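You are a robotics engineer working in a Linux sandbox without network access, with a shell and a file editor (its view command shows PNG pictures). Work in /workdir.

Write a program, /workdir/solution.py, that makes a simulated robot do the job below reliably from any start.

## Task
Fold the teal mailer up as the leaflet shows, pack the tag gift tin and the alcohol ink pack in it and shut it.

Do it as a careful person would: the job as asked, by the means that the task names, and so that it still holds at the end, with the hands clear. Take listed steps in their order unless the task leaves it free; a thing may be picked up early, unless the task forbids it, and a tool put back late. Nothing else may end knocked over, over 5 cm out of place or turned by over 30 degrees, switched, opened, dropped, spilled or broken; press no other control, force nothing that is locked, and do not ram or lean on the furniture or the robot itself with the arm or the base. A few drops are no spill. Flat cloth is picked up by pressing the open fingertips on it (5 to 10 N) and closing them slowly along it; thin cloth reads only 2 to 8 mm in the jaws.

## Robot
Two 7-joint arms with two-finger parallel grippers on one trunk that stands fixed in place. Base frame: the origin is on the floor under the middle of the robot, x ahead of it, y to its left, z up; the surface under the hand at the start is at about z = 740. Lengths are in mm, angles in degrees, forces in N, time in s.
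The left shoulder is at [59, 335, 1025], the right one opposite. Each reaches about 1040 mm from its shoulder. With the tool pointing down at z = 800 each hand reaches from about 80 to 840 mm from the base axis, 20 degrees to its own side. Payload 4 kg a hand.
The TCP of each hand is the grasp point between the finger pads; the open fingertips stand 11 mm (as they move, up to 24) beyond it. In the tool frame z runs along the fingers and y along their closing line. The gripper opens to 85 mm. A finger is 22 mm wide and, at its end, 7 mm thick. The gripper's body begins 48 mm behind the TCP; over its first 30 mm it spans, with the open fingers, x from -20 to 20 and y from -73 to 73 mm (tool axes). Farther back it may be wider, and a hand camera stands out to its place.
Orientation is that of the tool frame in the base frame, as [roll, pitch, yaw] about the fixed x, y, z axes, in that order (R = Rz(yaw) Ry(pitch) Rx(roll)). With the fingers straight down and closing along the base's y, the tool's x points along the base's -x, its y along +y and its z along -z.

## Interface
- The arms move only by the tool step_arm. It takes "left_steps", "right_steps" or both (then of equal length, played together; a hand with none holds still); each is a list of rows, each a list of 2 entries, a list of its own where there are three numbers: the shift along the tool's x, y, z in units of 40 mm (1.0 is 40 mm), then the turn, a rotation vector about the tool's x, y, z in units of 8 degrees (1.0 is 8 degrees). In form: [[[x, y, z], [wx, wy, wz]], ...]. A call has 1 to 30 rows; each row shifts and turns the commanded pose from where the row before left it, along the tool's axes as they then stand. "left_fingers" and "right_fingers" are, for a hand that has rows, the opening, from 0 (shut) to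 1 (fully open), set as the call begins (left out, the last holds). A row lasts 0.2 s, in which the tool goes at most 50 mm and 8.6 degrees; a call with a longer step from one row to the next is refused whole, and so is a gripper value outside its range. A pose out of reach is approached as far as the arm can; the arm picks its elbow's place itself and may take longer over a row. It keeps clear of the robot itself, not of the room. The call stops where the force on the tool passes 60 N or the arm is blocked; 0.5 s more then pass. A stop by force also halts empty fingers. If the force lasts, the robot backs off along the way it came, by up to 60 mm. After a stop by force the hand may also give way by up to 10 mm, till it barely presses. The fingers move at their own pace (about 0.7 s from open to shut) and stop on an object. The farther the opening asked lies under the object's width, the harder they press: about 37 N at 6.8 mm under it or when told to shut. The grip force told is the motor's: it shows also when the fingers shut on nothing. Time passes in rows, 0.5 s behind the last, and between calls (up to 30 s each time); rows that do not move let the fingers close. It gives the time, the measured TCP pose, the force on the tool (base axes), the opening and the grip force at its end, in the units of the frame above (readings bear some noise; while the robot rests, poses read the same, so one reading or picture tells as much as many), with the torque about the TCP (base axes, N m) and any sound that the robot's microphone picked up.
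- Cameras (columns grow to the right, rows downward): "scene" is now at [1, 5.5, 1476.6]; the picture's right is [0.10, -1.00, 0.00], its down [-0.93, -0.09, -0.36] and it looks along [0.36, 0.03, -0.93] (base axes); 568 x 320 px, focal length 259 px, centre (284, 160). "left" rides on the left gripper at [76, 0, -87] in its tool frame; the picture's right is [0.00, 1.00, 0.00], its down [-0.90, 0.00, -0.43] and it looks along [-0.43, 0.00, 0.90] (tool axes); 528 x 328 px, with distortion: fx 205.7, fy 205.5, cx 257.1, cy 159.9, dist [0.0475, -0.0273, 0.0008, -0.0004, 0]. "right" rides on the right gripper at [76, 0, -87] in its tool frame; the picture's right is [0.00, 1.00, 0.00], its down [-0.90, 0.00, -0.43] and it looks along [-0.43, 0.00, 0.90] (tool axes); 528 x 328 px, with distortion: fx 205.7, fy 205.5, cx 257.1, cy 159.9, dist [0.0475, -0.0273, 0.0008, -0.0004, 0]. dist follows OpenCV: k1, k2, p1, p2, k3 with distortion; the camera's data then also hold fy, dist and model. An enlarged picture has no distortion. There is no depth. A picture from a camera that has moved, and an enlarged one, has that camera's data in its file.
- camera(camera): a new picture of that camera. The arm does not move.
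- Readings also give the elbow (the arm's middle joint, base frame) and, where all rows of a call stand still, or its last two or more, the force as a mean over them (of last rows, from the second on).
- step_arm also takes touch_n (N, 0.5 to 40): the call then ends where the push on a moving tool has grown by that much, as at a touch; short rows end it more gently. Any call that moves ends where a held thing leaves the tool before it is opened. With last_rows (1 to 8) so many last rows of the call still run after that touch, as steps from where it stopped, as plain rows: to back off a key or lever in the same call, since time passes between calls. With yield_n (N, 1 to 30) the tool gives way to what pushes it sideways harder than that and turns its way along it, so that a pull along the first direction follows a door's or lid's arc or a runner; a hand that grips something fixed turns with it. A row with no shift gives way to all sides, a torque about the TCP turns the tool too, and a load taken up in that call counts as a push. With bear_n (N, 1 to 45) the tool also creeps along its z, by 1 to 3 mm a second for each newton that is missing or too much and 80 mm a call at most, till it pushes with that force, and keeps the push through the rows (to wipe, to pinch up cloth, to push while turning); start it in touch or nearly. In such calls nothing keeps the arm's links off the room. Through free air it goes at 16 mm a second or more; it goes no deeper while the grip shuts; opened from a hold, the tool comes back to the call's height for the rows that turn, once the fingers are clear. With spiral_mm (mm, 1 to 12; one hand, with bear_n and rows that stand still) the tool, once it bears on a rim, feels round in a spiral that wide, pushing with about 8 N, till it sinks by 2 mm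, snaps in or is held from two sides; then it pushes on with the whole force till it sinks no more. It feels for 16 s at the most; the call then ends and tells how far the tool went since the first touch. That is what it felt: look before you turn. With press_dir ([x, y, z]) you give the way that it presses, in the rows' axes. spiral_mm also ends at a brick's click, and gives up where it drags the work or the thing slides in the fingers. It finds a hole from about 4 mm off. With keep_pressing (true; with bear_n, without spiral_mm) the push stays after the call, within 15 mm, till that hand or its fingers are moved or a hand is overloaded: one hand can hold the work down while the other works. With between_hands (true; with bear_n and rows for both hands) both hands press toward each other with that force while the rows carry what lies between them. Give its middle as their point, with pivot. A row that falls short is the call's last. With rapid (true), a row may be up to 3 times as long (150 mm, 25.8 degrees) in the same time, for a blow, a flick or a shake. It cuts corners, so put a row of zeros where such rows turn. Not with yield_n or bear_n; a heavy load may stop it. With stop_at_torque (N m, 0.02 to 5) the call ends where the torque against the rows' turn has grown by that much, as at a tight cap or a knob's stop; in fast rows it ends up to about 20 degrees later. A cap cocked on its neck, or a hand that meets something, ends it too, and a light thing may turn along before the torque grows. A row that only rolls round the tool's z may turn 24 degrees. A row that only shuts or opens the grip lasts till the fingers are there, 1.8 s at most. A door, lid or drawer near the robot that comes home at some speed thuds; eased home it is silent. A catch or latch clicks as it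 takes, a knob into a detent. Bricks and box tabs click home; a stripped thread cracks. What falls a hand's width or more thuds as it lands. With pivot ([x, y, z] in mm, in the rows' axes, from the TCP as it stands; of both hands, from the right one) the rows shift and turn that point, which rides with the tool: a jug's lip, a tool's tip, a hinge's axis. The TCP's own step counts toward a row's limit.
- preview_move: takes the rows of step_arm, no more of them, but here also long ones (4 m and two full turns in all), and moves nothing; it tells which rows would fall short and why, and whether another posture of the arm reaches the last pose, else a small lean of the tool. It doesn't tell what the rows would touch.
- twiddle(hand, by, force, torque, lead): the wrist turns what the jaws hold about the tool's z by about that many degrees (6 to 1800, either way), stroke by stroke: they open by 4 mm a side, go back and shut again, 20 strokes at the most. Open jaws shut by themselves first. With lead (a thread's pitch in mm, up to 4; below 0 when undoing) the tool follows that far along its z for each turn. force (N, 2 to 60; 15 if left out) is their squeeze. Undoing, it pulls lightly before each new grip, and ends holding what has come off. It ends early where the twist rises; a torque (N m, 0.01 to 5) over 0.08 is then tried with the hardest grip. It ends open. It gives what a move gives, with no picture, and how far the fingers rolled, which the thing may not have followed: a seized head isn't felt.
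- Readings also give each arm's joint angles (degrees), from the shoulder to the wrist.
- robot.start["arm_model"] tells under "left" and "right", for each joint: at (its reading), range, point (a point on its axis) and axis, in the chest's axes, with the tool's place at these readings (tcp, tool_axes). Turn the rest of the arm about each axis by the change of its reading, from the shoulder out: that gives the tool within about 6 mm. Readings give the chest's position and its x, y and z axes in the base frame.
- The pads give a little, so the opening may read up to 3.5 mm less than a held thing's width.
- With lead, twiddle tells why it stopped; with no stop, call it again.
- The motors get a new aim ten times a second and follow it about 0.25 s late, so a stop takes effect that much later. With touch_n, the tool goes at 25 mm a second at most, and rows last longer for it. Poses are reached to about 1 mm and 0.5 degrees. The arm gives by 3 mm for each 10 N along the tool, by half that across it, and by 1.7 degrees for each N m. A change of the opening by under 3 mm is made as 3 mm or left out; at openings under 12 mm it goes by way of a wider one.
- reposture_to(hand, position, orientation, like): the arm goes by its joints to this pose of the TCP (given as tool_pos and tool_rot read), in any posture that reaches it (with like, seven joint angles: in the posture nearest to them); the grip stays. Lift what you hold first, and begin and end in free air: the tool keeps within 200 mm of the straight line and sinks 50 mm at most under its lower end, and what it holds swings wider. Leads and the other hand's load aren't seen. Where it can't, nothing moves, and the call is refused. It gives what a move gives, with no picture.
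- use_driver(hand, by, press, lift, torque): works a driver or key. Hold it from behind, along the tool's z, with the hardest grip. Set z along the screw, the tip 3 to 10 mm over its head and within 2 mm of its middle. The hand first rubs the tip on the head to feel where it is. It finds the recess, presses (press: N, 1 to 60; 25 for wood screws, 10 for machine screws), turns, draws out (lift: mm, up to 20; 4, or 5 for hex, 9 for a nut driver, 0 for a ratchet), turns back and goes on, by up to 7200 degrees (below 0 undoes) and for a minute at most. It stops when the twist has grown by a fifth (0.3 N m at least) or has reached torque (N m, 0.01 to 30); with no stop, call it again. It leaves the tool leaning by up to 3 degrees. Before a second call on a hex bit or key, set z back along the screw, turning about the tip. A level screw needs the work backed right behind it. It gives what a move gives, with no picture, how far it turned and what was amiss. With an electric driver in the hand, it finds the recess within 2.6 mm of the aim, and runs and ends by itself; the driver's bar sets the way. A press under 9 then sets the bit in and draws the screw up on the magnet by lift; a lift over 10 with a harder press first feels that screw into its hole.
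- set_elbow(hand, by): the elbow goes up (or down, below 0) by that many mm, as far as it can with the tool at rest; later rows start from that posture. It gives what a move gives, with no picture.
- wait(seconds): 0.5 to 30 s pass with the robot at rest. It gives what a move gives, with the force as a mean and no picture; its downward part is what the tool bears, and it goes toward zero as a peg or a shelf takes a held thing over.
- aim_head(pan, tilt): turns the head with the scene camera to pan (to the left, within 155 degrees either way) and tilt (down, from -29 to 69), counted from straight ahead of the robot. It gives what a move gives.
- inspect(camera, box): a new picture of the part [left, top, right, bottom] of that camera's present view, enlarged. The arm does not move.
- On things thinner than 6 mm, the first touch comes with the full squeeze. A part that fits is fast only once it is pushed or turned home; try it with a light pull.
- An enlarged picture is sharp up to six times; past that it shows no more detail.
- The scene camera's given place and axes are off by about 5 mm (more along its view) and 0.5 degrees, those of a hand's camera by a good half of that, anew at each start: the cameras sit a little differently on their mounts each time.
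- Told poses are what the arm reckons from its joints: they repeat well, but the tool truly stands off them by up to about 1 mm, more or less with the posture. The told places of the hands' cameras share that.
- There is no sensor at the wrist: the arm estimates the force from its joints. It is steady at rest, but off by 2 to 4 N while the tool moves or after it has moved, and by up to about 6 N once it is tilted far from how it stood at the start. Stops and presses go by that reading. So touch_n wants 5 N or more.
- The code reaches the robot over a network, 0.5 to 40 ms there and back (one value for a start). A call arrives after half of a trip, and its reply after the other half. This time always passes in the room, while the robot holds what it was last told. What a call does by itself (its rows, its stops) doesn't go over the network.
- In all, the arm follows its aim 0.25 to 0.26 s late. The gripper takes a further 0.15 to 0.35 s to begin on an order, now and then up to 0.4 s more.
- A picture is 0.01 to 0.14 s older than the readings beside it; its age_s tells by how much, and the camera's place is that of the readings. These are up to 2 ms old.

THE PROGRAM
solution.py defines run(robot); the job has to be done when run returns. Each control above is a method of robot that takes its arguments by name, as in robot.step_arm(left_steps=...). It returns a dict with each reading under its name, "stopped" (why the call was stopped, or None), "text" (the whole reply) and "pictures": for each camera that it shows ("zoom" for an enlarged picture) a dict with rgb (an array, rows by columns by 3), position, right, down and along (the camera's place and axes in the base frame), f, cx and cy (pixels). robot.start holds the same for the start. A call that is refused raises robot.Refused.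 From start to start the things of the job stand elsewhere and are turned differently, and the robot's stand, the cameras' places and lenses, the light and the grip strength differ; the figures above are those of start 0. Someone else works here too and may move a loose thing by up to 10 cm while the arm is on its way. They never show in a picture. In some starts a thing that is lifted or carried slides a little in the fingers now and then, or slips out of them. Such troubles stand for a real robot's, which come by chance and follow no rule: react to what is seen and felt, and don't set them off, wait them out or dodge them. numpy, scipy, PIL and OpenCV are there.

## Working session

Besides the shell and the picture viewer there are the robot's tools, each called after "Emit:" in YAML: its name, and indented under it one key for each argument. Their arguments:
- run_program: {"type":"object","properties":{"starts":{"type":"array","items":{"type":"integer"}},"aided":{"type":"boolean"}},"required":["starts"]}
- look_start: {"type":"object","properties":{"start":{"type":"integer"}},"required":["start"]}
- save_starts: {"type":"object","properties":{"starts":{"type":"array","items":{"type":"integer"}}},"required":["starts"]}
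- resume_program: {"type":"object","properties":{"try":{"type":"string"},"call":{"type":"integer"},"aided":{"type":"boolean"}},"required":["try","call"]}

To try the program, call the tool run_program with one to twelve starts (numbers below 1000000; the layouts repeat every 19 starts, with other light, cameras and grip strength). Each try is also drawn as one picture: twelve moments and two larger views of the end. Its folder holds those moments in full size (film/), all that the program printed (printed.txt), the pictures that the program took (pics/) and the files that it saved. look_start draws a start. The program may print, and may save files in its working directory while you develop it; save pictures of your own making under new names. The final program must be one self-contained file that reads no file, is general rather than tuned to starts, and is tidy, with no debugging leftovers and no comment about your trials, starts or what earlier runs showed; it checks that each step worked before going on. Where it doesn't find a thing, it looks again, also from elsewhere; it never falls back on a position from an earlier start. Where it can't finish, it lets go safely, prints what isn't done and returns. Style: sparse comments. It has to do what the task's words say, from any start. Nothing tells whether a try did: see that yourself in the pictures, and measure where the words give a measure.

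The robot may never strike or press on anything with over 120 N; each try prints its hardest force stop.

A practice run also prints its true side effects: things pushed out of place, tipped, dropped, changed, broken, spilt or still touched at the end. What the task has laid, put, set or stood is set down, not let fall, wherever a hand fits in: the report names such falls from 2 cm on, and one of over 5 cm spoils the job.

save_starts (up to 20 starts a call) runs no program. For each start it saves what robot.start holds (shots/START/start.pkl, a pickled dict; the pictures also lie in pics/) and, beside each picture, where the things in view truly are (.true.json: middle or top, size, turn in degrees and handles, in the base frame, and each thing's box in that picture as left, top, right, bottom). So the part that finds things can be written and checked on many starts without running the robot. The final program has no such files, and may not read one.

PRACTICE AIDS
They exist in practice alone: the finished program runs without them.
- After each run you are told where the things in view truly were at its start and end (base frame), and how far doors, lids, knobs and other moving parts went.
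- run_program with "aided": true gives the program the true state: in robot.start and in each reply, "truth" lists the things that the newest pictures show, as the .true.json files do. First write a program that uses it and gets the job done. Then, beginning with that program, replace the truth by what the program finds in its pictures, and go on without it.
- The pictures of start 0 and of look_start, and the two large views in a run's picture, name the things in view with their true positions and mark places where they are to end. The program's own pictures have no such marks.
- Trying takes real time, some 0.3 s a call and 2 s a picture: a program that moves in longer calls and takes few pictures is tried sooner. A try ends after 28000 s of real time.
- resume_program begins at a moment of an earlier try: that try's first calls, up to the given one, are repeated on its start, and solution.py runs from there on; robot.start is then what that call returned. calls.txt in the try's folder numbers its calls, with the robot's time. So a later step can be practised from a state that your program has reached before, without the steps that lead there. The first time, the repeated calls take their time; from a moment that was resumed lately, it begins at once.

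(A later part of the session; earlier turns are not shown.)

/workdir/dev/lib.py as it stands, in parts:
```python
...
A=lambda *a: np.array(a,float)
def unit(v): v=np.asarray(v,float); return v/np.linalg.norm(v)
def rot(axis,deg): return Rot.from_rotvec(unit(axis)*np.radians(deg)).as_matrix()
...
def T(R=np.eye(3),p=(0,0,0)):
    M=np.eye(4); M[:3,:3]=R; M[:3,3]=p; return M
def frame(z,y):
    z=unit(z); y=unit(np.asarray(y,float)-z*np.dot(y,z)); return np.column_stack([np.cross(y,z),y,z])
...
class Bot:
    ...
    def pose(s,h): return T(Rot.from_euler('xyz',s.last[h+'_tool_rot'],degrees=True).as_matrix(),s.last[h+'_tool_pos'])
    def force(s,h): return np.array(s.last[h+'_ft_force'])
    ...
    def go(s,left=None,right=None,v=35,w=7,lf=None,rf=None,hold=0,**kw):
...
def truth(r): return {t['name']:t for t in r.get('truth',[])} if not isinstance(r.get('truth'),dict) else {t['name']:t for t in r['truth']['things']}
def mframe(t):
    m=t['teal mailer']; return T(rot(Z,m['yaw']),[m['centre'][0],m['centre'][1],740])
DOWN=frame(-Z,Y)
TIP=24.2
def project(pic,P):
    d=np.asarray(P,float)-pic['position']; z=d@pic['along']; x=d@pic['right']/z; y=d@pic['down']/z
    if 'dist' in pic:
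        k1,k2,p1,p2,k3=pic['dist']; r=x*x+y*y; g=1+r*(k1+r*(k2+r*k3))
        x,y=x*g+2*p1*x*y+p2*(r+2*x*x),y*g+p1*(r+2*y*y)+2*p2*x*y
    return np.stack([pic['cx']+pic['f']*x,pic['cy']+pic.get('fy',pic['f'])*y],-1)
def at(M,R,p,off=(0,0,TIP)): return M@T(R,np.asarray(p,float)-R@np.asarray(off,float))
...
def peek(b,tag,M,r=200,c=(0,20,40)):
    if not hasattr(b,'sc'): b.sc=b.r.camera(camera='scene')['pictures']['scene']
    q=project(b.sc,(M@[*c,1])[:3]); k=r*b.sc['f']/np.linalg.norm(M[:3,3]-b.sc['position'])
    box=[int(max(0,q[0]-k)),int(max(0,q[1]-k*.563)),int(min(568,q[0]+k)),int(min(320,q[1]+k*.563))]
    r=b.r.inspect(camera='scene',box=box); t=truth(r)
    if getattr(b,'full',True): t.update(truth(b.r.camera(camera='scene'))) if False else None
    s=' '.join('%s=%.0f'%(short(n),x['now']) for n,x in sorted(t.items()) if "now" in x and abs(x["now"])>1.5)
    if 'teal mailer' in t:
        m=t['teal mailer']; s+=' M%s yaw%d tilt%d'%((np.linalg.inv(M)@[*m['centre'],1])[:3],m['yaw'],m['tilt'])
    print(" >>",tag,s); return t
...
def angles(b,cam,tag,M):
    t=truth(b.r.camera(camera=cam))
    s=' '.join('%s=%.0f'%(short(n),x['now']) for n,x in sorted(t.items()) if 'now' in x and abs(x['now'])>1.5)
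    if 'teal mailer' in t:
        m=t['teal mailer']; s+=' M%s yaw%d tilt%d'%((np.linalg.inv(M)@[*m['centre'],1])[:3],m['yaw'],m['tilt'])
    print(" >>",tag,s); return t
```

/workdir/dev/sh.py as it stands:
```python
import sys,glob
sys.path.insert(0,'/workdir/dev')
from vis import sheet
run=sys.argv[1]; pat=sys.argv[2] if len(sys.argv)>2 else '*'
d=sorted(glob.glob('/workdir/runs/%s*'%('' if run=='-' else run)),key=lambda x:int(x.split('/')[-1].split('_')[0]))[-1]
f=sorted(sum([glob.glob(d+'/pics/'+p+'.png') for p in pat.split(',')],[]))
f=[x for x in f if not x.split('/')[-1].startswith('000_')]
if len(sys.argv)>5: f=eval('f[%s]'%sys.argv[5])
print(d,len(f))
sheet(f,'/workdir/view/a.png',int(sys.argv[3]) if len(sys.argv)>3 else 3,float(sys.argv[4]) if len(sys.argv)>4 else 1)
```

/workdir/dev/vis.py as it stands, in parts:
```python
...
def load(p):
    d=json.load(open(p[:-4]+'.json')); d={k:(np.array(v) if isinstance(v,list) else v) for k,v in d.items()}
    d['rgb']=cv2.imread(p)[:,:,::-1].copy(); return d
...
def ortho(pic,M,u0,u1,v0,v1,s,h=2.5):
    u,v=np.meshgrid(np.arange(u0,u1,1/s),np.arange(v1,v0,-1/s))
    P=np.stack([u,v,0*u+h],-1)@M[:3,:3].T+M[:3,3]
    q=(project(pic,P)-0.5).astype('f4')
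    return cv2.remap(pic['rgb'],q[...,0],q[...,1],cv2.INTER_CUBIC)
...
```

Emit:
run_program:
  starts: [5]
  aided: true

```text
start 5: the program ran to its end; ended at 141 s after 91 calls; force stops 0; side effects: order mailer is still touched; order mailer front is still touched; picture: runs/012_start5/film.png
truly, at the start (base frame, mm): teal mailer middle [501.0, 32.0, 741.0], turned -93.0 degrees; tag gift tin middle [541.0, 350.0, 748.0], turned -101.0 degrees; teal mailer inside top [505.0, 32.0, 743.0], turned -93.0 degrees; alcohol ink pack middle [487.0, -311.0, 754.0], turned -136.0 degrees; teal mailer right inner wall middle [490.0, -171.0, 741.0], turned to 0.0 degrees (shut 90.0, open 0.0); teal mailer right wall top middle [492.0, -133.0, 741.0], turned to 0.0 degrees (shut 90.0, open 0.0); teal mailer right outer wall middle [494.0, -96.0, 741.0], turned to -0.0 degrees (shut 90.0, open 0.0); teal mailer right back ear middle [584.0, -87.0, 741.0], turned to 0.0 degrees (shut 90.0, open 0.0); teal mailer left wall top middle [510.0, 198.0, 741.0], turned to 0.0 degrees (shut 90.0, open 0.0); teal mailer left outer wall middle [508.0, 160.0, 741.0], turned to -0.0 degrees (shut 90.0, open 0.0); teal mailer left inner wall middle [512.0, 235.0, 741.0], turned to 0.0 degrees (shut 90.0, open 0.0); teal mailer right front ear middle [405.0, -78.0, 741.0], turned to -0.0 degrees (shut 90.0, open 0.0); teal mailer left front ear middle [418.0, 152.0, 741.0], turned to -0.0 degrees (shut 90.0, open 0.0); teal mailer left back ear middle [597.0, 142.0, 741.0], turned to 0.0 degrees (shut 90.0, open 0.0); teal mailer right lid wing middle [675.0, -85.0, 741.0], turned to 0.0 degrees (shut 90.0, open 0.0); teal mailer back wall middle [592.0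, 27.0, 741.0], turned to -0.0 degrees (shut 90.0, open 0.0)
truly, at the end (base frame, mm): teal mailer middle [398.0, 34.0, 742.0], turned -93.0 degrees; tag gift tin middle [541.0, 350.0, 748.0], turned -101.0 degrees; teal mailer inside top [402.0, 34.0, 743.0], turned -93.0 degrees; alcohol ink pack middle [487.0, -311.0, 754.0], turned -136.0 degrees; teal mailer front wall middle [308.0, 39.0, 742.0], turned to -1.6 degrees (shut 90.0, open 0.0); teal mailer back wall middle [489.0, 29.0, 742.0], turned to 0.4 degrees (shut 90.0, open 0.0); teal mailer right front ear middle [302.0, -76.0, 742.0], turned to 0.3 degrees (shut 90.0, open 0.0); teal mailer right outer wall middle [391.0, -93.0, 742.0], turned to 0.5 degrees (shut 90.0, open 0.0); teal mailer left outer wall middle [405.0, 162.0, 742.0], turned to 0.0 degrees (shut 90.0, open 0.0); teal mailer right back ear middle [481.0, -85.0, 742.0], turned to 0.4 degrees (shut 90.0, open 0.0); teal mailer left back ear middle [494.0, 144.0, 742.0], turned to 0.5 degrees (shut 90.0, open 0.0); teal mailer lid middle [579.0, 24.0, 742.0], turned to -0.0 degrees (shut 90.0, open 0.0); teal mailer left front ear middle [315.0, 154.0, 742.0], turned to 1.3 degrees (shut 90.0, open 0.0); teal mailer right wall top middle [389.0, -131.0, 743.0], turned to -0.0 degrees (shut 90.0, open 0.0); teal mailer left wall top middle [408.0, 200.0, 742.0], turned to -0.0 degrees (shut 90.0, open 0.0); teal mailer right lid wing middle [572.0, -83.0, 742.0], turned to 0.3 degrees (shut 90.0, open 0.0)
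truly, parts that move: teal mailer right inner wall turns from 90 (shut) to 0 (open) degrees: 0 at the start, 0 to 0 on the way, -0 at the end; teal mailer right wall top turns from 90 (shut) to 0 (open) degrees: 0 at the start, 0 to 0 on the way, -0 at the end; teal mailer right outer wall turns from 90 (shut) to 0 (open) degrees: -0 at the start, -0 to 0.7 on the way, 0.5 at the end; teal mailer right back ear turns from 90 (shut) to 0 (open) degrees: 0 at the start, 0 to 0.4 on the way, 0.4 at the end; teal mailer left wall top turns from 90 (shut) to 0 (open) degrees: 0 at the start, 0 to 0 on the way, -0 at the end; teal mailer left outer wall turns from 90 (shut) to 0 (open) degrees: -0 at the start, -0 to -0 on the way, 0 at the end; teal mailer left inner wall turns from 90 (shut) to 0 (open) degrees: 0 at the start, 0 to 0 on the way, 0 at the end; teal mailer right front ear turns from 90 (shut) to 0 (open) degrees: -0 at the start, -0 to 0.3 on the way, 0.3 at the end
```

```bash
cd /workdir; dev/lg | sed 's/l p\[[^]]*\]/l/;  s/| r p.*//' | head -80; python3 dev/sh.py - '*right' 4 0.7 '::3'
```

```text
drag 40 t=7.0 | l e[0.1 1.6 1.3] F[-0.6 2.7 5.7] w85.3 
 >> dragged M[0.4 -26. 2. ] yaw-93 tilt0
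drag 40 t=12.8 | l e[0.9 5. 5.5] F[0.9 5.2 10.3] w88.1 
 TEXT stopped in row 1 (left hand): the held thing left the tool; the commanded pose is now the measured one
 STOP stopped in row 1 (left hand): the held thing left the tool; the commanded pose is now the measured one
 >> dragged M[0.9 -36. 1. ] yaw-93 tilt0
drag 40 t=16.6 | l e[0.3 1.6 2.9] F[-0.2 2.8 4.8] w85.3 
 >> dragged M[0.2 -22. 2. ] yaw-94 tilt0
drag 26 t=20.6 | l e[0.4 2.4 2.7] F[-0.5 2.5 5.9] w85.7 
 >> dragged M[1.2 -17. 2. ] yaw-94 tilt0
drag 9 t=24.2 | l e[0.4 2.8 2.7] F[-1.4 3.6 5.5] w85.7 
 >> dragged M[-0.6 -6.1 2. ] yaw-94 tilt0
press t=28.6 | l e[0.2 -0.2 9.8] F[-3.7 -6.2 22.2] w85.7 
below t=34.9 | l e[0.4 -0.1 9.8] F[-3.6 -5.9 22. ] w85.7 
 >> below M[1. 0.1 1. ] yaw-94 tilt0
 >> up-5 F[0.8 -8.6 -3.6] e[2. -1.8 -0.6] FW=6 M[0.7 4.1 1. ] yaw-93 tilt0
 >> up0 F[0.4 -6.4 -2.9] e[1.8 -0.7 -0.9] FW=11 M[0.7 4.1 1. ] yaw-93 tilt0
 >> up5 F[1.1 -4.9 -2.8] e[1.3 -0. -1. ] FW=14 M[0.7 4.1 2. ] yaw-93 tilt0
 >> up10 F[-1.2 -4.7 -2.6] e[1.4 0.5 -1.2] FW=17 M[0.6 5.1 2. ] yaw-93 tilt1
 >> up15 F[1.2 -1.7 -1.3] e[0.9 2.1 0.1] FW=2 M[0.7 4.1 1. ] yaw-93 tilt0
 >> up20 F[-0.5 -1.5 -0.8] e[0.3 1.3 0.1] FW=2 M[0.7 4.1 1. ] yaw-93 tilt0
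 >> free20 F[0. -1.7 8.9] e[0.8 1.7 3.4] M[0.7 4.1 1. ] yaw-93 tilt0
 >> up30 F[0.1 -0.4 -1.7] e[0.2 1.9 0.6] M[0.7 4.1 1. ] yaw-93 tilt0
 >> up45 F[-0.2 -1. -1.4] e[0.1 1.3 0.7] M[0.7 4.1 1. ] yaw-93 tilt0
 >> free45 F[3.5 -3.9 18.1] e[0.3 0.1 7.9] BW=2 FW=-8 M[0.7 4.1 4. ] yaw-93 tilt2
 >> up60 F[0.3 -0.3 -1.5] e[0. 1. 0.4] M[0.7 4.1 1. ] yaw-93 tilt0
 >> push75 F[-0.1 -1.4 -0.4] e[-0.2 1.1 0.2] M[0.7 4.1 1. ] yaw-93 tilt0
 >> free75 F[0.6 -2.5 11.3] e[-1.3 0.4 4.5] M[0.7 4.1 2. ] yaw-93 tilt0
 >> push90 F[-1. -3.1 -0.2] e[0.4 1.7 0.7] M[0.7 4.1 1. ] yaw-93 tilt0
 >> free90 F[1. -2. 11.2] e[-0.9 0.5 4.1] M[0.7 4.1 2. ] yaw-93 tilt0
 >> push105 F[-0.7 -1. 0.6] e[0. 1.6 0.1] M[0.7 4.1 1. ] yaw-93 tilt0
 >> free105 F[-0.3 -1.2 11. ] e[-1.3 0.4 4.5] M[0.7 4.1 2. ] yaw-93 tilt0
 >> push120 F[-0.9 -0.9 -1.9] e[-0.3 1.3 0.7] M[0.7 4.1 1. ] yaw-93 tilt0
 >> free120 F[0.4 -3. 12.1] e[-1.3 0.3 4.1] M[0.7 4.1 2. ] yaw-93 tilt0
 >> push135 F[0.3 -0.3 -1.1] e[-0. 1.2 0.2] M[1.7 4.1 1. ] yaw-93 tilt0
 >> free135 F[-0.3 -1.7 9.6] e[-1.8 0.6 4.1] M[1.7 4.1 2. ] yaw-93 tilt0
 >> push150 F[-0.4 -1.3 -0.1] e[-0.5 0.9 -0. ] M[1.7 4.1 1. ] yaw-93 tilt0
 >> free150 F[1.4 -3.6 10.5] e[-1.8 0.8 4.5] M[1.7 4.1 2. ] yaw-93 tilt0
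 >> 10s FW=-2 M[1.7 4.1 2. ] yaw-93 tilt0
 >> 40s FW=-2 M[1.7 4.1 2. ] yaw-93 tilt0
/workdir/runs/012_start5 9
```

```bash
cd /workdir; grep -n "2[5-9]\.[0-9] s\|3[0-5]\.[0-9] s" runs/012*/calls.txt | head; cat > dev/e3.py <<'EOF'
def ff(b,tag,M): return angles(b,'right','%s F%s e%s'%(tag,M[:3,:3].T@b.force('right'),M[:3,:3].T@(b.pose('right')-b.cmd['right'])[:3,3]),M)
def run(robot):
    b=Bot(robot); M=mframe(truth(robot.camera(camera='left')))
    off=A(0,-7,TIP); u=45
    def arc(a,s=10,be=None):
        be=np.clip(70-a,0,30) if be is None else be
        R=rot(X,be)@frame(-Z,-Y); c,n=np.cos(np.radians(a)),np.sin(np.radians(a))
        rad=A(0,-c,n); E=A(u,-56.5,1.35)+68*rad-1.35*A(0,n,c)
        return at(M,R,E+s*R[:,2] if a+be<90 else E-s*rad,off)
    b.go(right=T(p=M[:3,:3]@[0,-30,70])@arc(0))
    b.go(right=T(p=M[:3,:3]@[0,-20,0])@arc(-8),v=10,hold=2)
    b.go(right=arc(-8),v=5,hold=3); ff(b,'below',M)
    cur=-8
    for a in (0,5,10,15,20,30,45,60,75,90,105,120,135,150):
        b.go(right=[arc(x) for x in np.linspace(cur,a,2+int(abs(a-cur)/6))[1:]],v=8,hold=3); t=ff(b,'up%d'%a,M); cur=a
        if a==30 and t['teal mailer front wall']['now']<10: return
        if a in (30,60,90,120,135,150):
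            for x in (a-10,a-20,a-30,a-45,a-60):
                if x<-5: break
                b.go(right=[arc(y) for y in np.linspace(cur,x,3)[1:]],v=8,hold=3); ff(b,'   back%d'%x,M); cur=x
    b.go(right=[arc(x) for x in range(90,10,-15)],v=20)
    robot.wait(seconds=10); angles(b,'right','10s',M)
    robot.wait(seconds=30); angles(b,'right','40s',M)
EOF
cat dev/lib.py dev/e3.py > solution.py
```

```text
27:27 27.1 s step_arm
28:28 28.6 s step_arm
29:29 32.4 s step_arm
30:30 34.9 s step_arm
31:31 34.9 s camera
```

Emit:
resume_program:
  try: "012_start5"
  call: 28
  aided: true

```text
start 5: the program ran to its end; ended at 159 s after 94 calls; force stops 0; side effects: order mailer is still touched; picture: runs/013_start5/film.png
truly, at the start (base frame, mm): teal mailer middle [501.0, 32.0, 741.0], turned -93.0 degrees; tag gift tin middle [541.0, 350.0, 748.0], turned -101.0 degrees; teal mailer inside top [505.0, 32.0, 743.0], turned -93.0 degrees; alcohol ink pack middle [487.0, -311.0, 754.0], turned -136.0 degrees; teal mailer right inner wall middle [490.0, -171.0, 741.0], turned to 0.0 degrees (shut 90.0, open 0.0); teal mailer right wall top middle [492.0, -133.0, 741.0], turned to 0.0 degrees (shut 90.0, open 0.0); teal mailer right outer wall middle [494.0, -96.0, 741.0], turned to -0.0 degrees (shut 90.0, open 0.0); teal mailer right back ear middle [584.0, -87.0, 741.0], turned to 0.0 degrees (shut 90.0, open 0.0); teal mailer left wall top middle [510.0, 198.0, 741.0], turned to 0.0 degrees (shut 90.0, open 0.0); teal mailer left outer wall middle [508.0, 160.0, 741.0], turned to -0.0 degrees (shut 90.0, open 0.0); teal mailer left inner wall middle [512.0, 235.0, 741.0], turned to 0.0 degrees (shut 90.0, open 0.0); teal mailer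 right front ear middle [405.0, -78.0, 741.0], turned to -0.0 degrees (shut 90.0, open 0.0); teal mailer left front ear middle [418.0, 152.0, 741.0], turned to -0.0 degrees (shut 90.0, open 0.0); teal mailer left back ear middle [597.0, 142.0, 741.0], turned to 0.0 degrees (shut 90.0, open 0.0); teal mailer right lid wing middle [675.0, -85.0, 741.0], turned to 0.0 degrees (shut 90.0, open 0.0); teal mailer back wall middle [592.0, 27.0, 741.0], turned to -0.0 degrees (shut 90.0, open 0.0)
truly, at the end (base frame, mm): teal mailer middle [396.0, 34.0, 741.0], turned -94.0 degrees; tag gift tin middle [541.0, 350.0, 748.0], turned -101.0 degrees; teal mailer inside top [399.0, 34.0, 743.0], turned -94.0 degrees; alcohol ink pack middle [487.0, -311.0, 754.0], turned -136.0 degrees; teal mailer back wall middle [486.0, 28.0, 741.0], turned to 0.0 degrees (shut 90.0, open 0.0); teal mailer front wall middle [331.0, 39.0, 775.0], turned to 77.0 degrees (shut 90.0, open 0.0); teal mailer right front ear middle [324.0, -76.0, 774.0], turned to -1.2 degrees (shut 90.0, open 0.0); teal mailer left outer wall middle [404.0, 162.0, 742.0], turned to 0.0 degrees (shut 90.0, open 0.0); teal mailer right outer wall middle [387.0, -93.0, 742.0], turned to 0.0 degrees (shut 90.0, open 0.0); teal mailer left back ear middle [493.0, 143.0, 742.0], turned to 0.4 degrees (shut 90.0, open 0.0); teal mailer right back ear middle [477.0, -86.0, 742.0], turned to 0.3 degrees (shut 90.0, open 0.0); teal mailer left front ear middle [339.0, 154.0, 774.0], turned to -1.2 degrees (shut 90.0, open 0.0); teal mailer lid middle [576.0, 23.0, 742.0], turned to -0.0 degrees (shut 90.0, open 0.0); teal mailer left wall top middle [406.0, 200.0, 742.0], turned to -0.0 degrees (shut 90.0, open 0.0);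 teal mailer right wall top middle [385.0, -131.0, 742.0], turned to -0.0 degrees (shut 90.0, open 0.0); teal mailer left lid wing middle [582.0, 130.0, 742.0], turned to 0.0 degrees (shut 90.0, open 0.0)
truly, parts that move: teal mailer right inner wall turns from 90 (shut) to 0 (open) degrees: 0 at the start, 0 to 0 on the way, -0 at the end; teal mailer right wall top turns from 90 (shut) to 0 (open) degrees: 0 at the start, 0 to 0 on the way, -0 at the end; teal mailer right outer wall turns from 90 (shut) to 0 (open) degrees: -0 at the start, -0 to 0.1 on the way, 0 at the end; teal mailer right back ear turns from 90 (shut) to 0 (open) degrees: 0 at the start, 0 to 0.3 on the way, 0.3 at the end; teal mailer left wall top turns from 90 (shut) to 0 (open) degrees: 0 at the start, 0 to 0 on the way, -0 at the end; teal mailer left outer wall turns from 90 (shut) to 0 (open) degrees: -0 at the start, -0 to 0.1 on the way, 0 at the end; teal mailer left inner wall turns from 90 (shut) to 0 (open) degrees: 0 at the start, 0 to 0 on the way, 0 at the end; teal mailer right front ear turns from 90 (shut) to 0 (open) degrees: -0 at the start, -11 to 0.3 on the way, -1.2 at the end
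```

```bash
cd /workdir; dev/lg | sed 's/ yaw-9.//' | head -80
```

```text
 >> below F[-0.9 -3.3 0.6] e[0.3 -2.1 0.2] M[1. 0.1 1. ] tilt0
 >> up0 F[-2. -3. -2.2] e[0.1 -1.5 -0.4] FW=7 M[1. 0.1 1. ] tilt0
 >> up5 F[-0.9 -3.9 -2.2] e[0.1 -1.4 -0.8] FW=11 M[1. 0.1 1. ] tilt0
 >> up10 F[0.3 -4.5 -3.3] e[0.6 -1.5 -0.3] FW=14 M[1. 0.1 2. ] tilt0
 >> up15 F[-1.2 -2.8 -5.2] e[0.7 -1.1 -0.5] FW=18 M[1. 0.1 3. ] tilt1
 >> up20 F[0.9 -4.1 -5.8] e[0.3 -2. -0.4] FW=22 M[0.9 1.1 2. ] tilt1
 >> up30 F[-1. -2.9 -3.9] e[0.5 -1. -0.2] FW=32 M[0.9 1.1 2. ] tilt1
 >> back20 F[-0.6 -2.9 -1.3] e[-0.5 -1.6 0.6] FW=24 M[0.9 1.1 1. ] tilt0
 >> back10 F[-1.6 0.2 -0.7] e[0.4 -0.8 0.2] FW=16 M[0.9 1.1 1. ] tilt0
 >> back0 F[-0.8 -0.2 0.5] e[0.1 -1.3 0.2] FW=13 M[0.9 1.1 1. ] tilt0
 >> up45 F[-0. -3.8 -0.3] e[-0. -2.1 0.5] FW=47 M[0.9 1.1 1. ] tilt0
 >> up60 F[1.4 -5.7 1. ] e[0.1 -2.8 1.6] FW=61 M[0.9 1.1 1. ] tilt0
 >> back50 F[-0.9 -4.1 0.1] e[-0.5 -0.8 0.7] FW=54 M[0.9 1.1 1. ] tilt0
 >> back40 F[-1.1 -1.3 -3.3] e[-0.1 -1. 0.5] FW=43 M[0.9 1.1 1. ] tilt0
 >> back30 F[-0.2 -1.2 -2. ] e[0.5 -0.9 0.4] FW=34 M[0.9 1.1 1. ] tilt0
 >> back15 F[0.3 -0.8 -0.8] e[0. -0.9 1.2] FW=29 M[0.9 1.1 1. ] tilt0
 >> back0 F[-0.7 -0.6 -1. ] e[-0. -1. 0.6] FW=29 M[0.9 1.1 1. ] tilt0
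 >> up75 F[-0.2 -5.2 3.8] e[-0. -1.8 2.9] FW=76 M[0.9 1.1 1. ] tilt0
 >> up90 F[-0.4 -2.9 1.2] e[-0.3 -1.5 2.2] FW=92 M[0.9 1.1 1. ] tilt0
 >> back80 F[-1.6 -1.6 2.7] e[0. -1.3 1.5] FW=82 M[0.9 1.1 1. ] tilt0
 >> back70 F[-1.1 -1.5 -1.6] e[0.2 -1. 0.9] FW=73 M[0.9 1.1 1. ] tilt0
 >> back60 F[-1.7 -0.6 -2. ] e[0.1 -0.6 0.8] FW=63 M[0.9 1.1 1. ] tilt0
 >> back45 F[-0.9 0.3 -2.6] e[-0.2 -0.7 1. ] FW=49 M[0.9 1.1 1. ] tilt0
 >> back30 F[-1.5 -0.1 -1.8] e[-0.3 -0.7 1.6] FW=46 M[0.9 1.1 1. ] tilt0
 >> up105 F[-2.9 -2.7 0.5] e[-0.5 -0.8 1.2] FW=105 M[0.9 1.1 1. ] tilt0
 >> up120 F[-1.1 -2.5 0.4] e[-0.2 -0.8 1.2] FW=118 M[0.9 1.1 1. ] tilt0
 >> back110 F[-0. -2.4 -1. ] e[0.5 -0.8 1.2] FW=109 M[0.9 1.1 1. ] tilt0
 >> back100 F[-0.5 -0.9 -2. ] e[-0.2 -1.6 1.5] FW=100 M[0.9 1.1 1. ] tilt0
 >> back90 F[-2.1 -0.5 -2.2] e[0.5 -0.6 1.6] FW=92 M[0.9 1.1 1. ] tilt0
 >> back75 F[-3. -0.6 -1.3] e[0.5 -0.6 1.3] FW=78 M[0.9 1.1 1. ] tilt0
 >> back60 F[-0.7 -0.3 -1.4] e[0.3 -0.7 0.9] FW=63 M[0.9 1.1 1. ] tilt0
 >> up135 F[-1.8 -1.3 1.3] e[-0.1 -0.3 1.3] FW=132 M[0.9 1.1 1. ] tilt0
 >> back125 F[-0.5 -2.7 -0.1] e[0.2 -0.8 0.9] FW=123 M[0.9 1.1 1. ] tilt0
 >> back115 F[-1.6 -3. -0.1] e[0.5 -0.6 1.2] FW=114 M[0.9 1.1 1. ] tilt0
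 >> back105 F[-1.6 -1.5 -0.3] e[0. -0.3 0.9] FW=105 M[0.9 1.1 1. ] tilt0
 >> back90 F[-1. -1.3 -0.3] e[0.3 -0.7 0.7] FW=93 M[0.9 1.1 1. ] tilt0
 >> back75 F[-0.8 0. -1.9] e[-0.4 -0.7 0.7] FW=78 M[0.9 1.1 1. ] tilt0
 >> up150 F[0.5 -7.9 11.1] e[-0.3 -3.5 5.9] FW=140 LFE=-11 RFE=-11 M[0.9 1.1 1. ] tilt0
 >> back140 F[-1.9 -2.8 -0.1] e[-0.2 -1.1 1.3] FW=136 LFE=-4 RFE=-4 M[0.9 1.1 1. ] tilt0
 >> back130 F[-0.4 -0.7 1. ] e[0.6 -0.7 0.9] FW=127 M[0.9 1.1 1. ] tilt0
 >> back120 F[-1.9 -1.1 -0.3] e[-0.2 -0.5 0.7] FW=118 M[0.9 1.1 1. ] tilt0
 >> back105 F[1.5 0.2 -1.9] e[0.3 -0.4 0.8] FW=105 M[0.9 1.1 1. ] tilt0
 >> back90 F[-0.7 -1.2 0.6] e[-0.3 -0.2 0.7] FW=93 M[0.9 1.1 1. ] tilt0
 >> 10s FW=77 M[0.9 1.1 1. ] tilt0
 >> 40s FW=77 M[1.9 2.1 1. ] tilt0
```

```bash
cd /workdir; cat > dev/e4.py <<'EOF'
def run(robot):
    b=Bot(robot)
    robot.aim_head(pan=0,tilt=45)
    b.go(left=T(DOWN,[450,450,1050]))
    sc=robot.camera(camera='scene')['pictures']['scene']
    out=[]
    p=A(480,60,1000); d=unit(p-sc['position'])
    R0=frame(Y,np.cross(d,Y)*-1)
    if R0[:,0]@d>0: R0=frame(Y,np.cross(d,Y))
    for R,f in ((R0,85),(R0,45),(R0,0),(R0@rot(Z,-90),0)):
        b.go(right=T(R,p),rf=f,hold=4)
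        q=project(sc,p-R[:,2]*70); k=200*sc['f']/680
        z=robot.inspect(camera='scene',box=[int(q[0]-k),int(q[1]-k*.56),int(q[0]+k),int(q[1]+k*.56)])['pictures']['zoom']
        out.append((z,b.pose('right')))
    pickle.dump(out,open('grip.pkl','wb'))
EOF
cat dev/lib.py dev/e4.py > solution.py
cat > /tmp/o.py <<'EOF'
import sys,os; os.chdir('/tmp'); sys.path.insert(0,'/workdir/dev')
from vis import *; from lib import *
ims=[]
for s in range(19):
    p=pickle.load(open(f'/workdir/shots/{s}/start.pkl','rb'))['pictures']['scene']
    o=ortho(p,T(rot(Z,-90),[0,0,740]),-700,700,100,1000,0.3,0)[:,:,::-1].copy()
    for x in range(200,1000,200): cv2.line(o,(0,int((1000-x)*.3)),(420,int((1000-x)*.3)),(255,255,255),1)
    for y in (-400,0,400): cv2.line(o,(int((700+y)*.3),0),(int((700+y)*.3),270),(255,255,255),1)
    cv2.putText(o,str(s),(3,20),0,.7,(0,0,255),2); ims.append(o)
ims.append(o*0)
cv2.imwrite('/workdir/view/b.png',np.vstack([np.hstack(ims[i*4:i*4+4]) for i in range(5)]))
EOF
python3 /tmp/o.py
```

```text
(no output)
```

Emit:
run_program:
  starts: [4]

```text
start 4: the program ran to its end; ended at 16 s after 11 calls; force stops 0; side effects: none; picture: runs/014_start4/film.png
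truly, at the start (base frame, mm): teal mailer middle [493.0, -87.0, 741.0], turned -30.0 degrees; tag gift tin middle [460.0, 277.0, 748.0], turned -22.0 degrees; teal mailer inside top [495.0, -83.0, 743.0], turned -30.0 degrees; alcohol ink pack middle [404.0, -349.0, 754.0], turned -136.0 degrees; teal mailer right front ear middle [548.0, -222.0, 741.0], turned to -0.0 degrees (shut 90.0, open 0.0); teal mailer left lid wing middle [491.0, 123.0, 741.0], turned to 0.0 degrees (shut 90.0, open 0.0); teal mailer tuck flap middle [627.0, 144.0, 741.0], turned to -0.0 degrees (shut 90.0, open 0.0); teal mailer lid middle [584.0, 70.0, 741.0], turned to -0.0 degrees (shut 90.0, open 0.0); teal mailer front wall middle [448.0, -165.0, 741.0], turned to 0.0 degrees (shut 90.0, open 0.0); teal mailer left back ear middle [439.0, 49.0, 741.0], turned to 0.0 degrees (shut 90.0, open 0.0); teal mailer right wall top middle [637.0, -170.0, 741.0], turned to 0.0 degrees (shut 90.0, open 0.0); teal mailer right outer wall middle [604.0, -151.0, 741.0], turned to -0.0 degrees (shut 90.0, open 0.0); teal mailer right inner wall middle [669.0, -188.0, 741.0], turned to 0.0 degrees (shut 90.0, open 0.0); teal mailer back wall middle [539.0, -8.0, 741.0], turned to -0.0 degrees (shut 90.0, open 0.0); teal mailer right lid wing middle [677.0, 16.0, 741.0], turned to 0.0 degrees (shut 90.0, open 0.0); teal mailer left outer wall middle [383.0, -22.0, 741.0], turned to -0.0 degrees (shut 90.0, open 0.0)
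truly, at the end (base frame, mm): teal mailer middle [493.0, -87.0, 741.0], turned -30.0 degrees; tag gift tin middle [460.0, 277.0, 748.0], turned -22.0 degrees; teal mailer inside top [495.0, -83.0, 743.0], turned -30.0 degrees; alcohol ink pack middle [404.0, -349.0, 754.0], turned -136.0 degrees; teal mailer left back ear middle [439.0, 49.0, 741.0], turned to 0.0 degrees (shut 90.0, open 0.0); teal mailer left lid wing middle [491.0, 123.0, 741.0], turned to 0.0 degrees (shut 90.0, open 0.0); teal mailer back wall middle [539.0, -8.0, 741.0], turned to -0.0 degrees (shut 90.0, open 0.0); teal mailer lid middle [584.0, 70.0, 741.0], turned to -0.0 degrees (shut 90.0, open 0.0); teal mailer left outer wall middle [383.0, -22.0, 741.0], turned to -0.0 degrees (shut 90.0, open 0.0); teal mailer left wall top middle [350.0, -4.0, 741.0], turned to 0.0 degrees (shut 90.0, open 0.0); teal mailer tuck flap middle [627.0, 144.0, 741.0], turned to -0.0 degrees (shut 90.0, open 0.0); teal mailer left inner wall middle [318.0, 15.0, 741.0], turned to 0.0 degrees (shut 90.0, open 0.0); teal mailer right lid wing middle [677.0, 16.0, 741.0], turned to 0.0 degrees (shut 90.0, open 0.0); teal mailer right back ear middle [638.0, -67.0, 741.0], turned to 0.0 degrees (shut 90.0, open 0.0); teal mailer left front ear middle [349.0, -107.0, 741.0], turned to -0.0 degrees (shut 90.0, open 0.0); teal mailer front wall middle [448.0, -165.0, 741.0], turned to 0.0 degrees (shut 90.0, open 0.0)
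truly, parts that move: teal mailer right front ear turns from 90 (shut) to 0 (open) degrees: -0 at the start, -0 to -0 on the way, -0 at the end; teal mailer left lid wing turns from 90 (shut) to 0 (open) degrees: 0 at the start, 0 to 0 on the way, 0 at the end; teal mailer tuck flap turns from 90 (shut) to 0 (open) degrees: -0 at the start, -0 to -0 on the way, -0 at the end; teal mailer lid turns from 90 (shut) to 0 (open) degrees: -0 at the start, -0 to -0 on the way, -0 at the end; teal mailer front wall turns from 90 (shut) to 0 (open) degrees: 0 at the start, 0 to 0 on the way, 0 at the end; teal mailer left back ear turns from 90 (shut) to 0 (open) degrees: 0 at the start, 0 to 0 on the way, 0 at the end; teal mailer right wall top turns from 90 (shut) to 0 (open) degrees: 0 at the start, 0 to 0 on the way, 0 at the end; teal mailer right outer wall turns from 90 (shut) to 0 (open) degrees: -0 at the start, -0 to -0 on the way, -0 at the end
```

```bash
cd /workdir; dev/lg; cat > /tmp/o2.py <<'EOF'
import sys,os; os.chdir('/tmp'); sys.path.insert(0,'/workdir/dev')
from vis import *; from lib import *
out=pickle.load(open(sorted(glob.glob('/workdir/runs/*/grip.pkl'))[-1],'rb')); ims=[]
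for i,(z,P) in enumerate(out):
    R=P[:3,:3]; a=R[:,1] if i<3 else R[:,0]
    M=T(np.column_stack([a,-R[:,2],np.cross(a,-R[:,2])]),P[:3,3])
    o=ortho(z,M,-80 if i<3 else -60,80 if i<3 else 120,-35,230,2.5,0)[:,:,::-1].copy(); o=(255*(o/255)**0.55).astype('u1'); u0=-80 if i<3 else -60
    for u in range(-80,120,20): cv2.line(o,(int((u-u0)*2.5),0),(int((u-u0)*2.5),700),(0,255,255) if u else (0,0,255),1)
    for v in range(-20,230,20): cv2.line(o,(0,int((230-v)*2.5)),(500,int((230-v)*2.5)),(0,255,255) if v else (0,0,255),1); cv2.putText(o,str(-v),(0,int((230-v)*2.5)-2),0,.4,(0,0,255))
    ims.append(o)
cv2.imwrite('/workdir/view/a.png',np.hstack(ims))
EOF
python3 /tmp/o2.py
```

```text
(no output)
```

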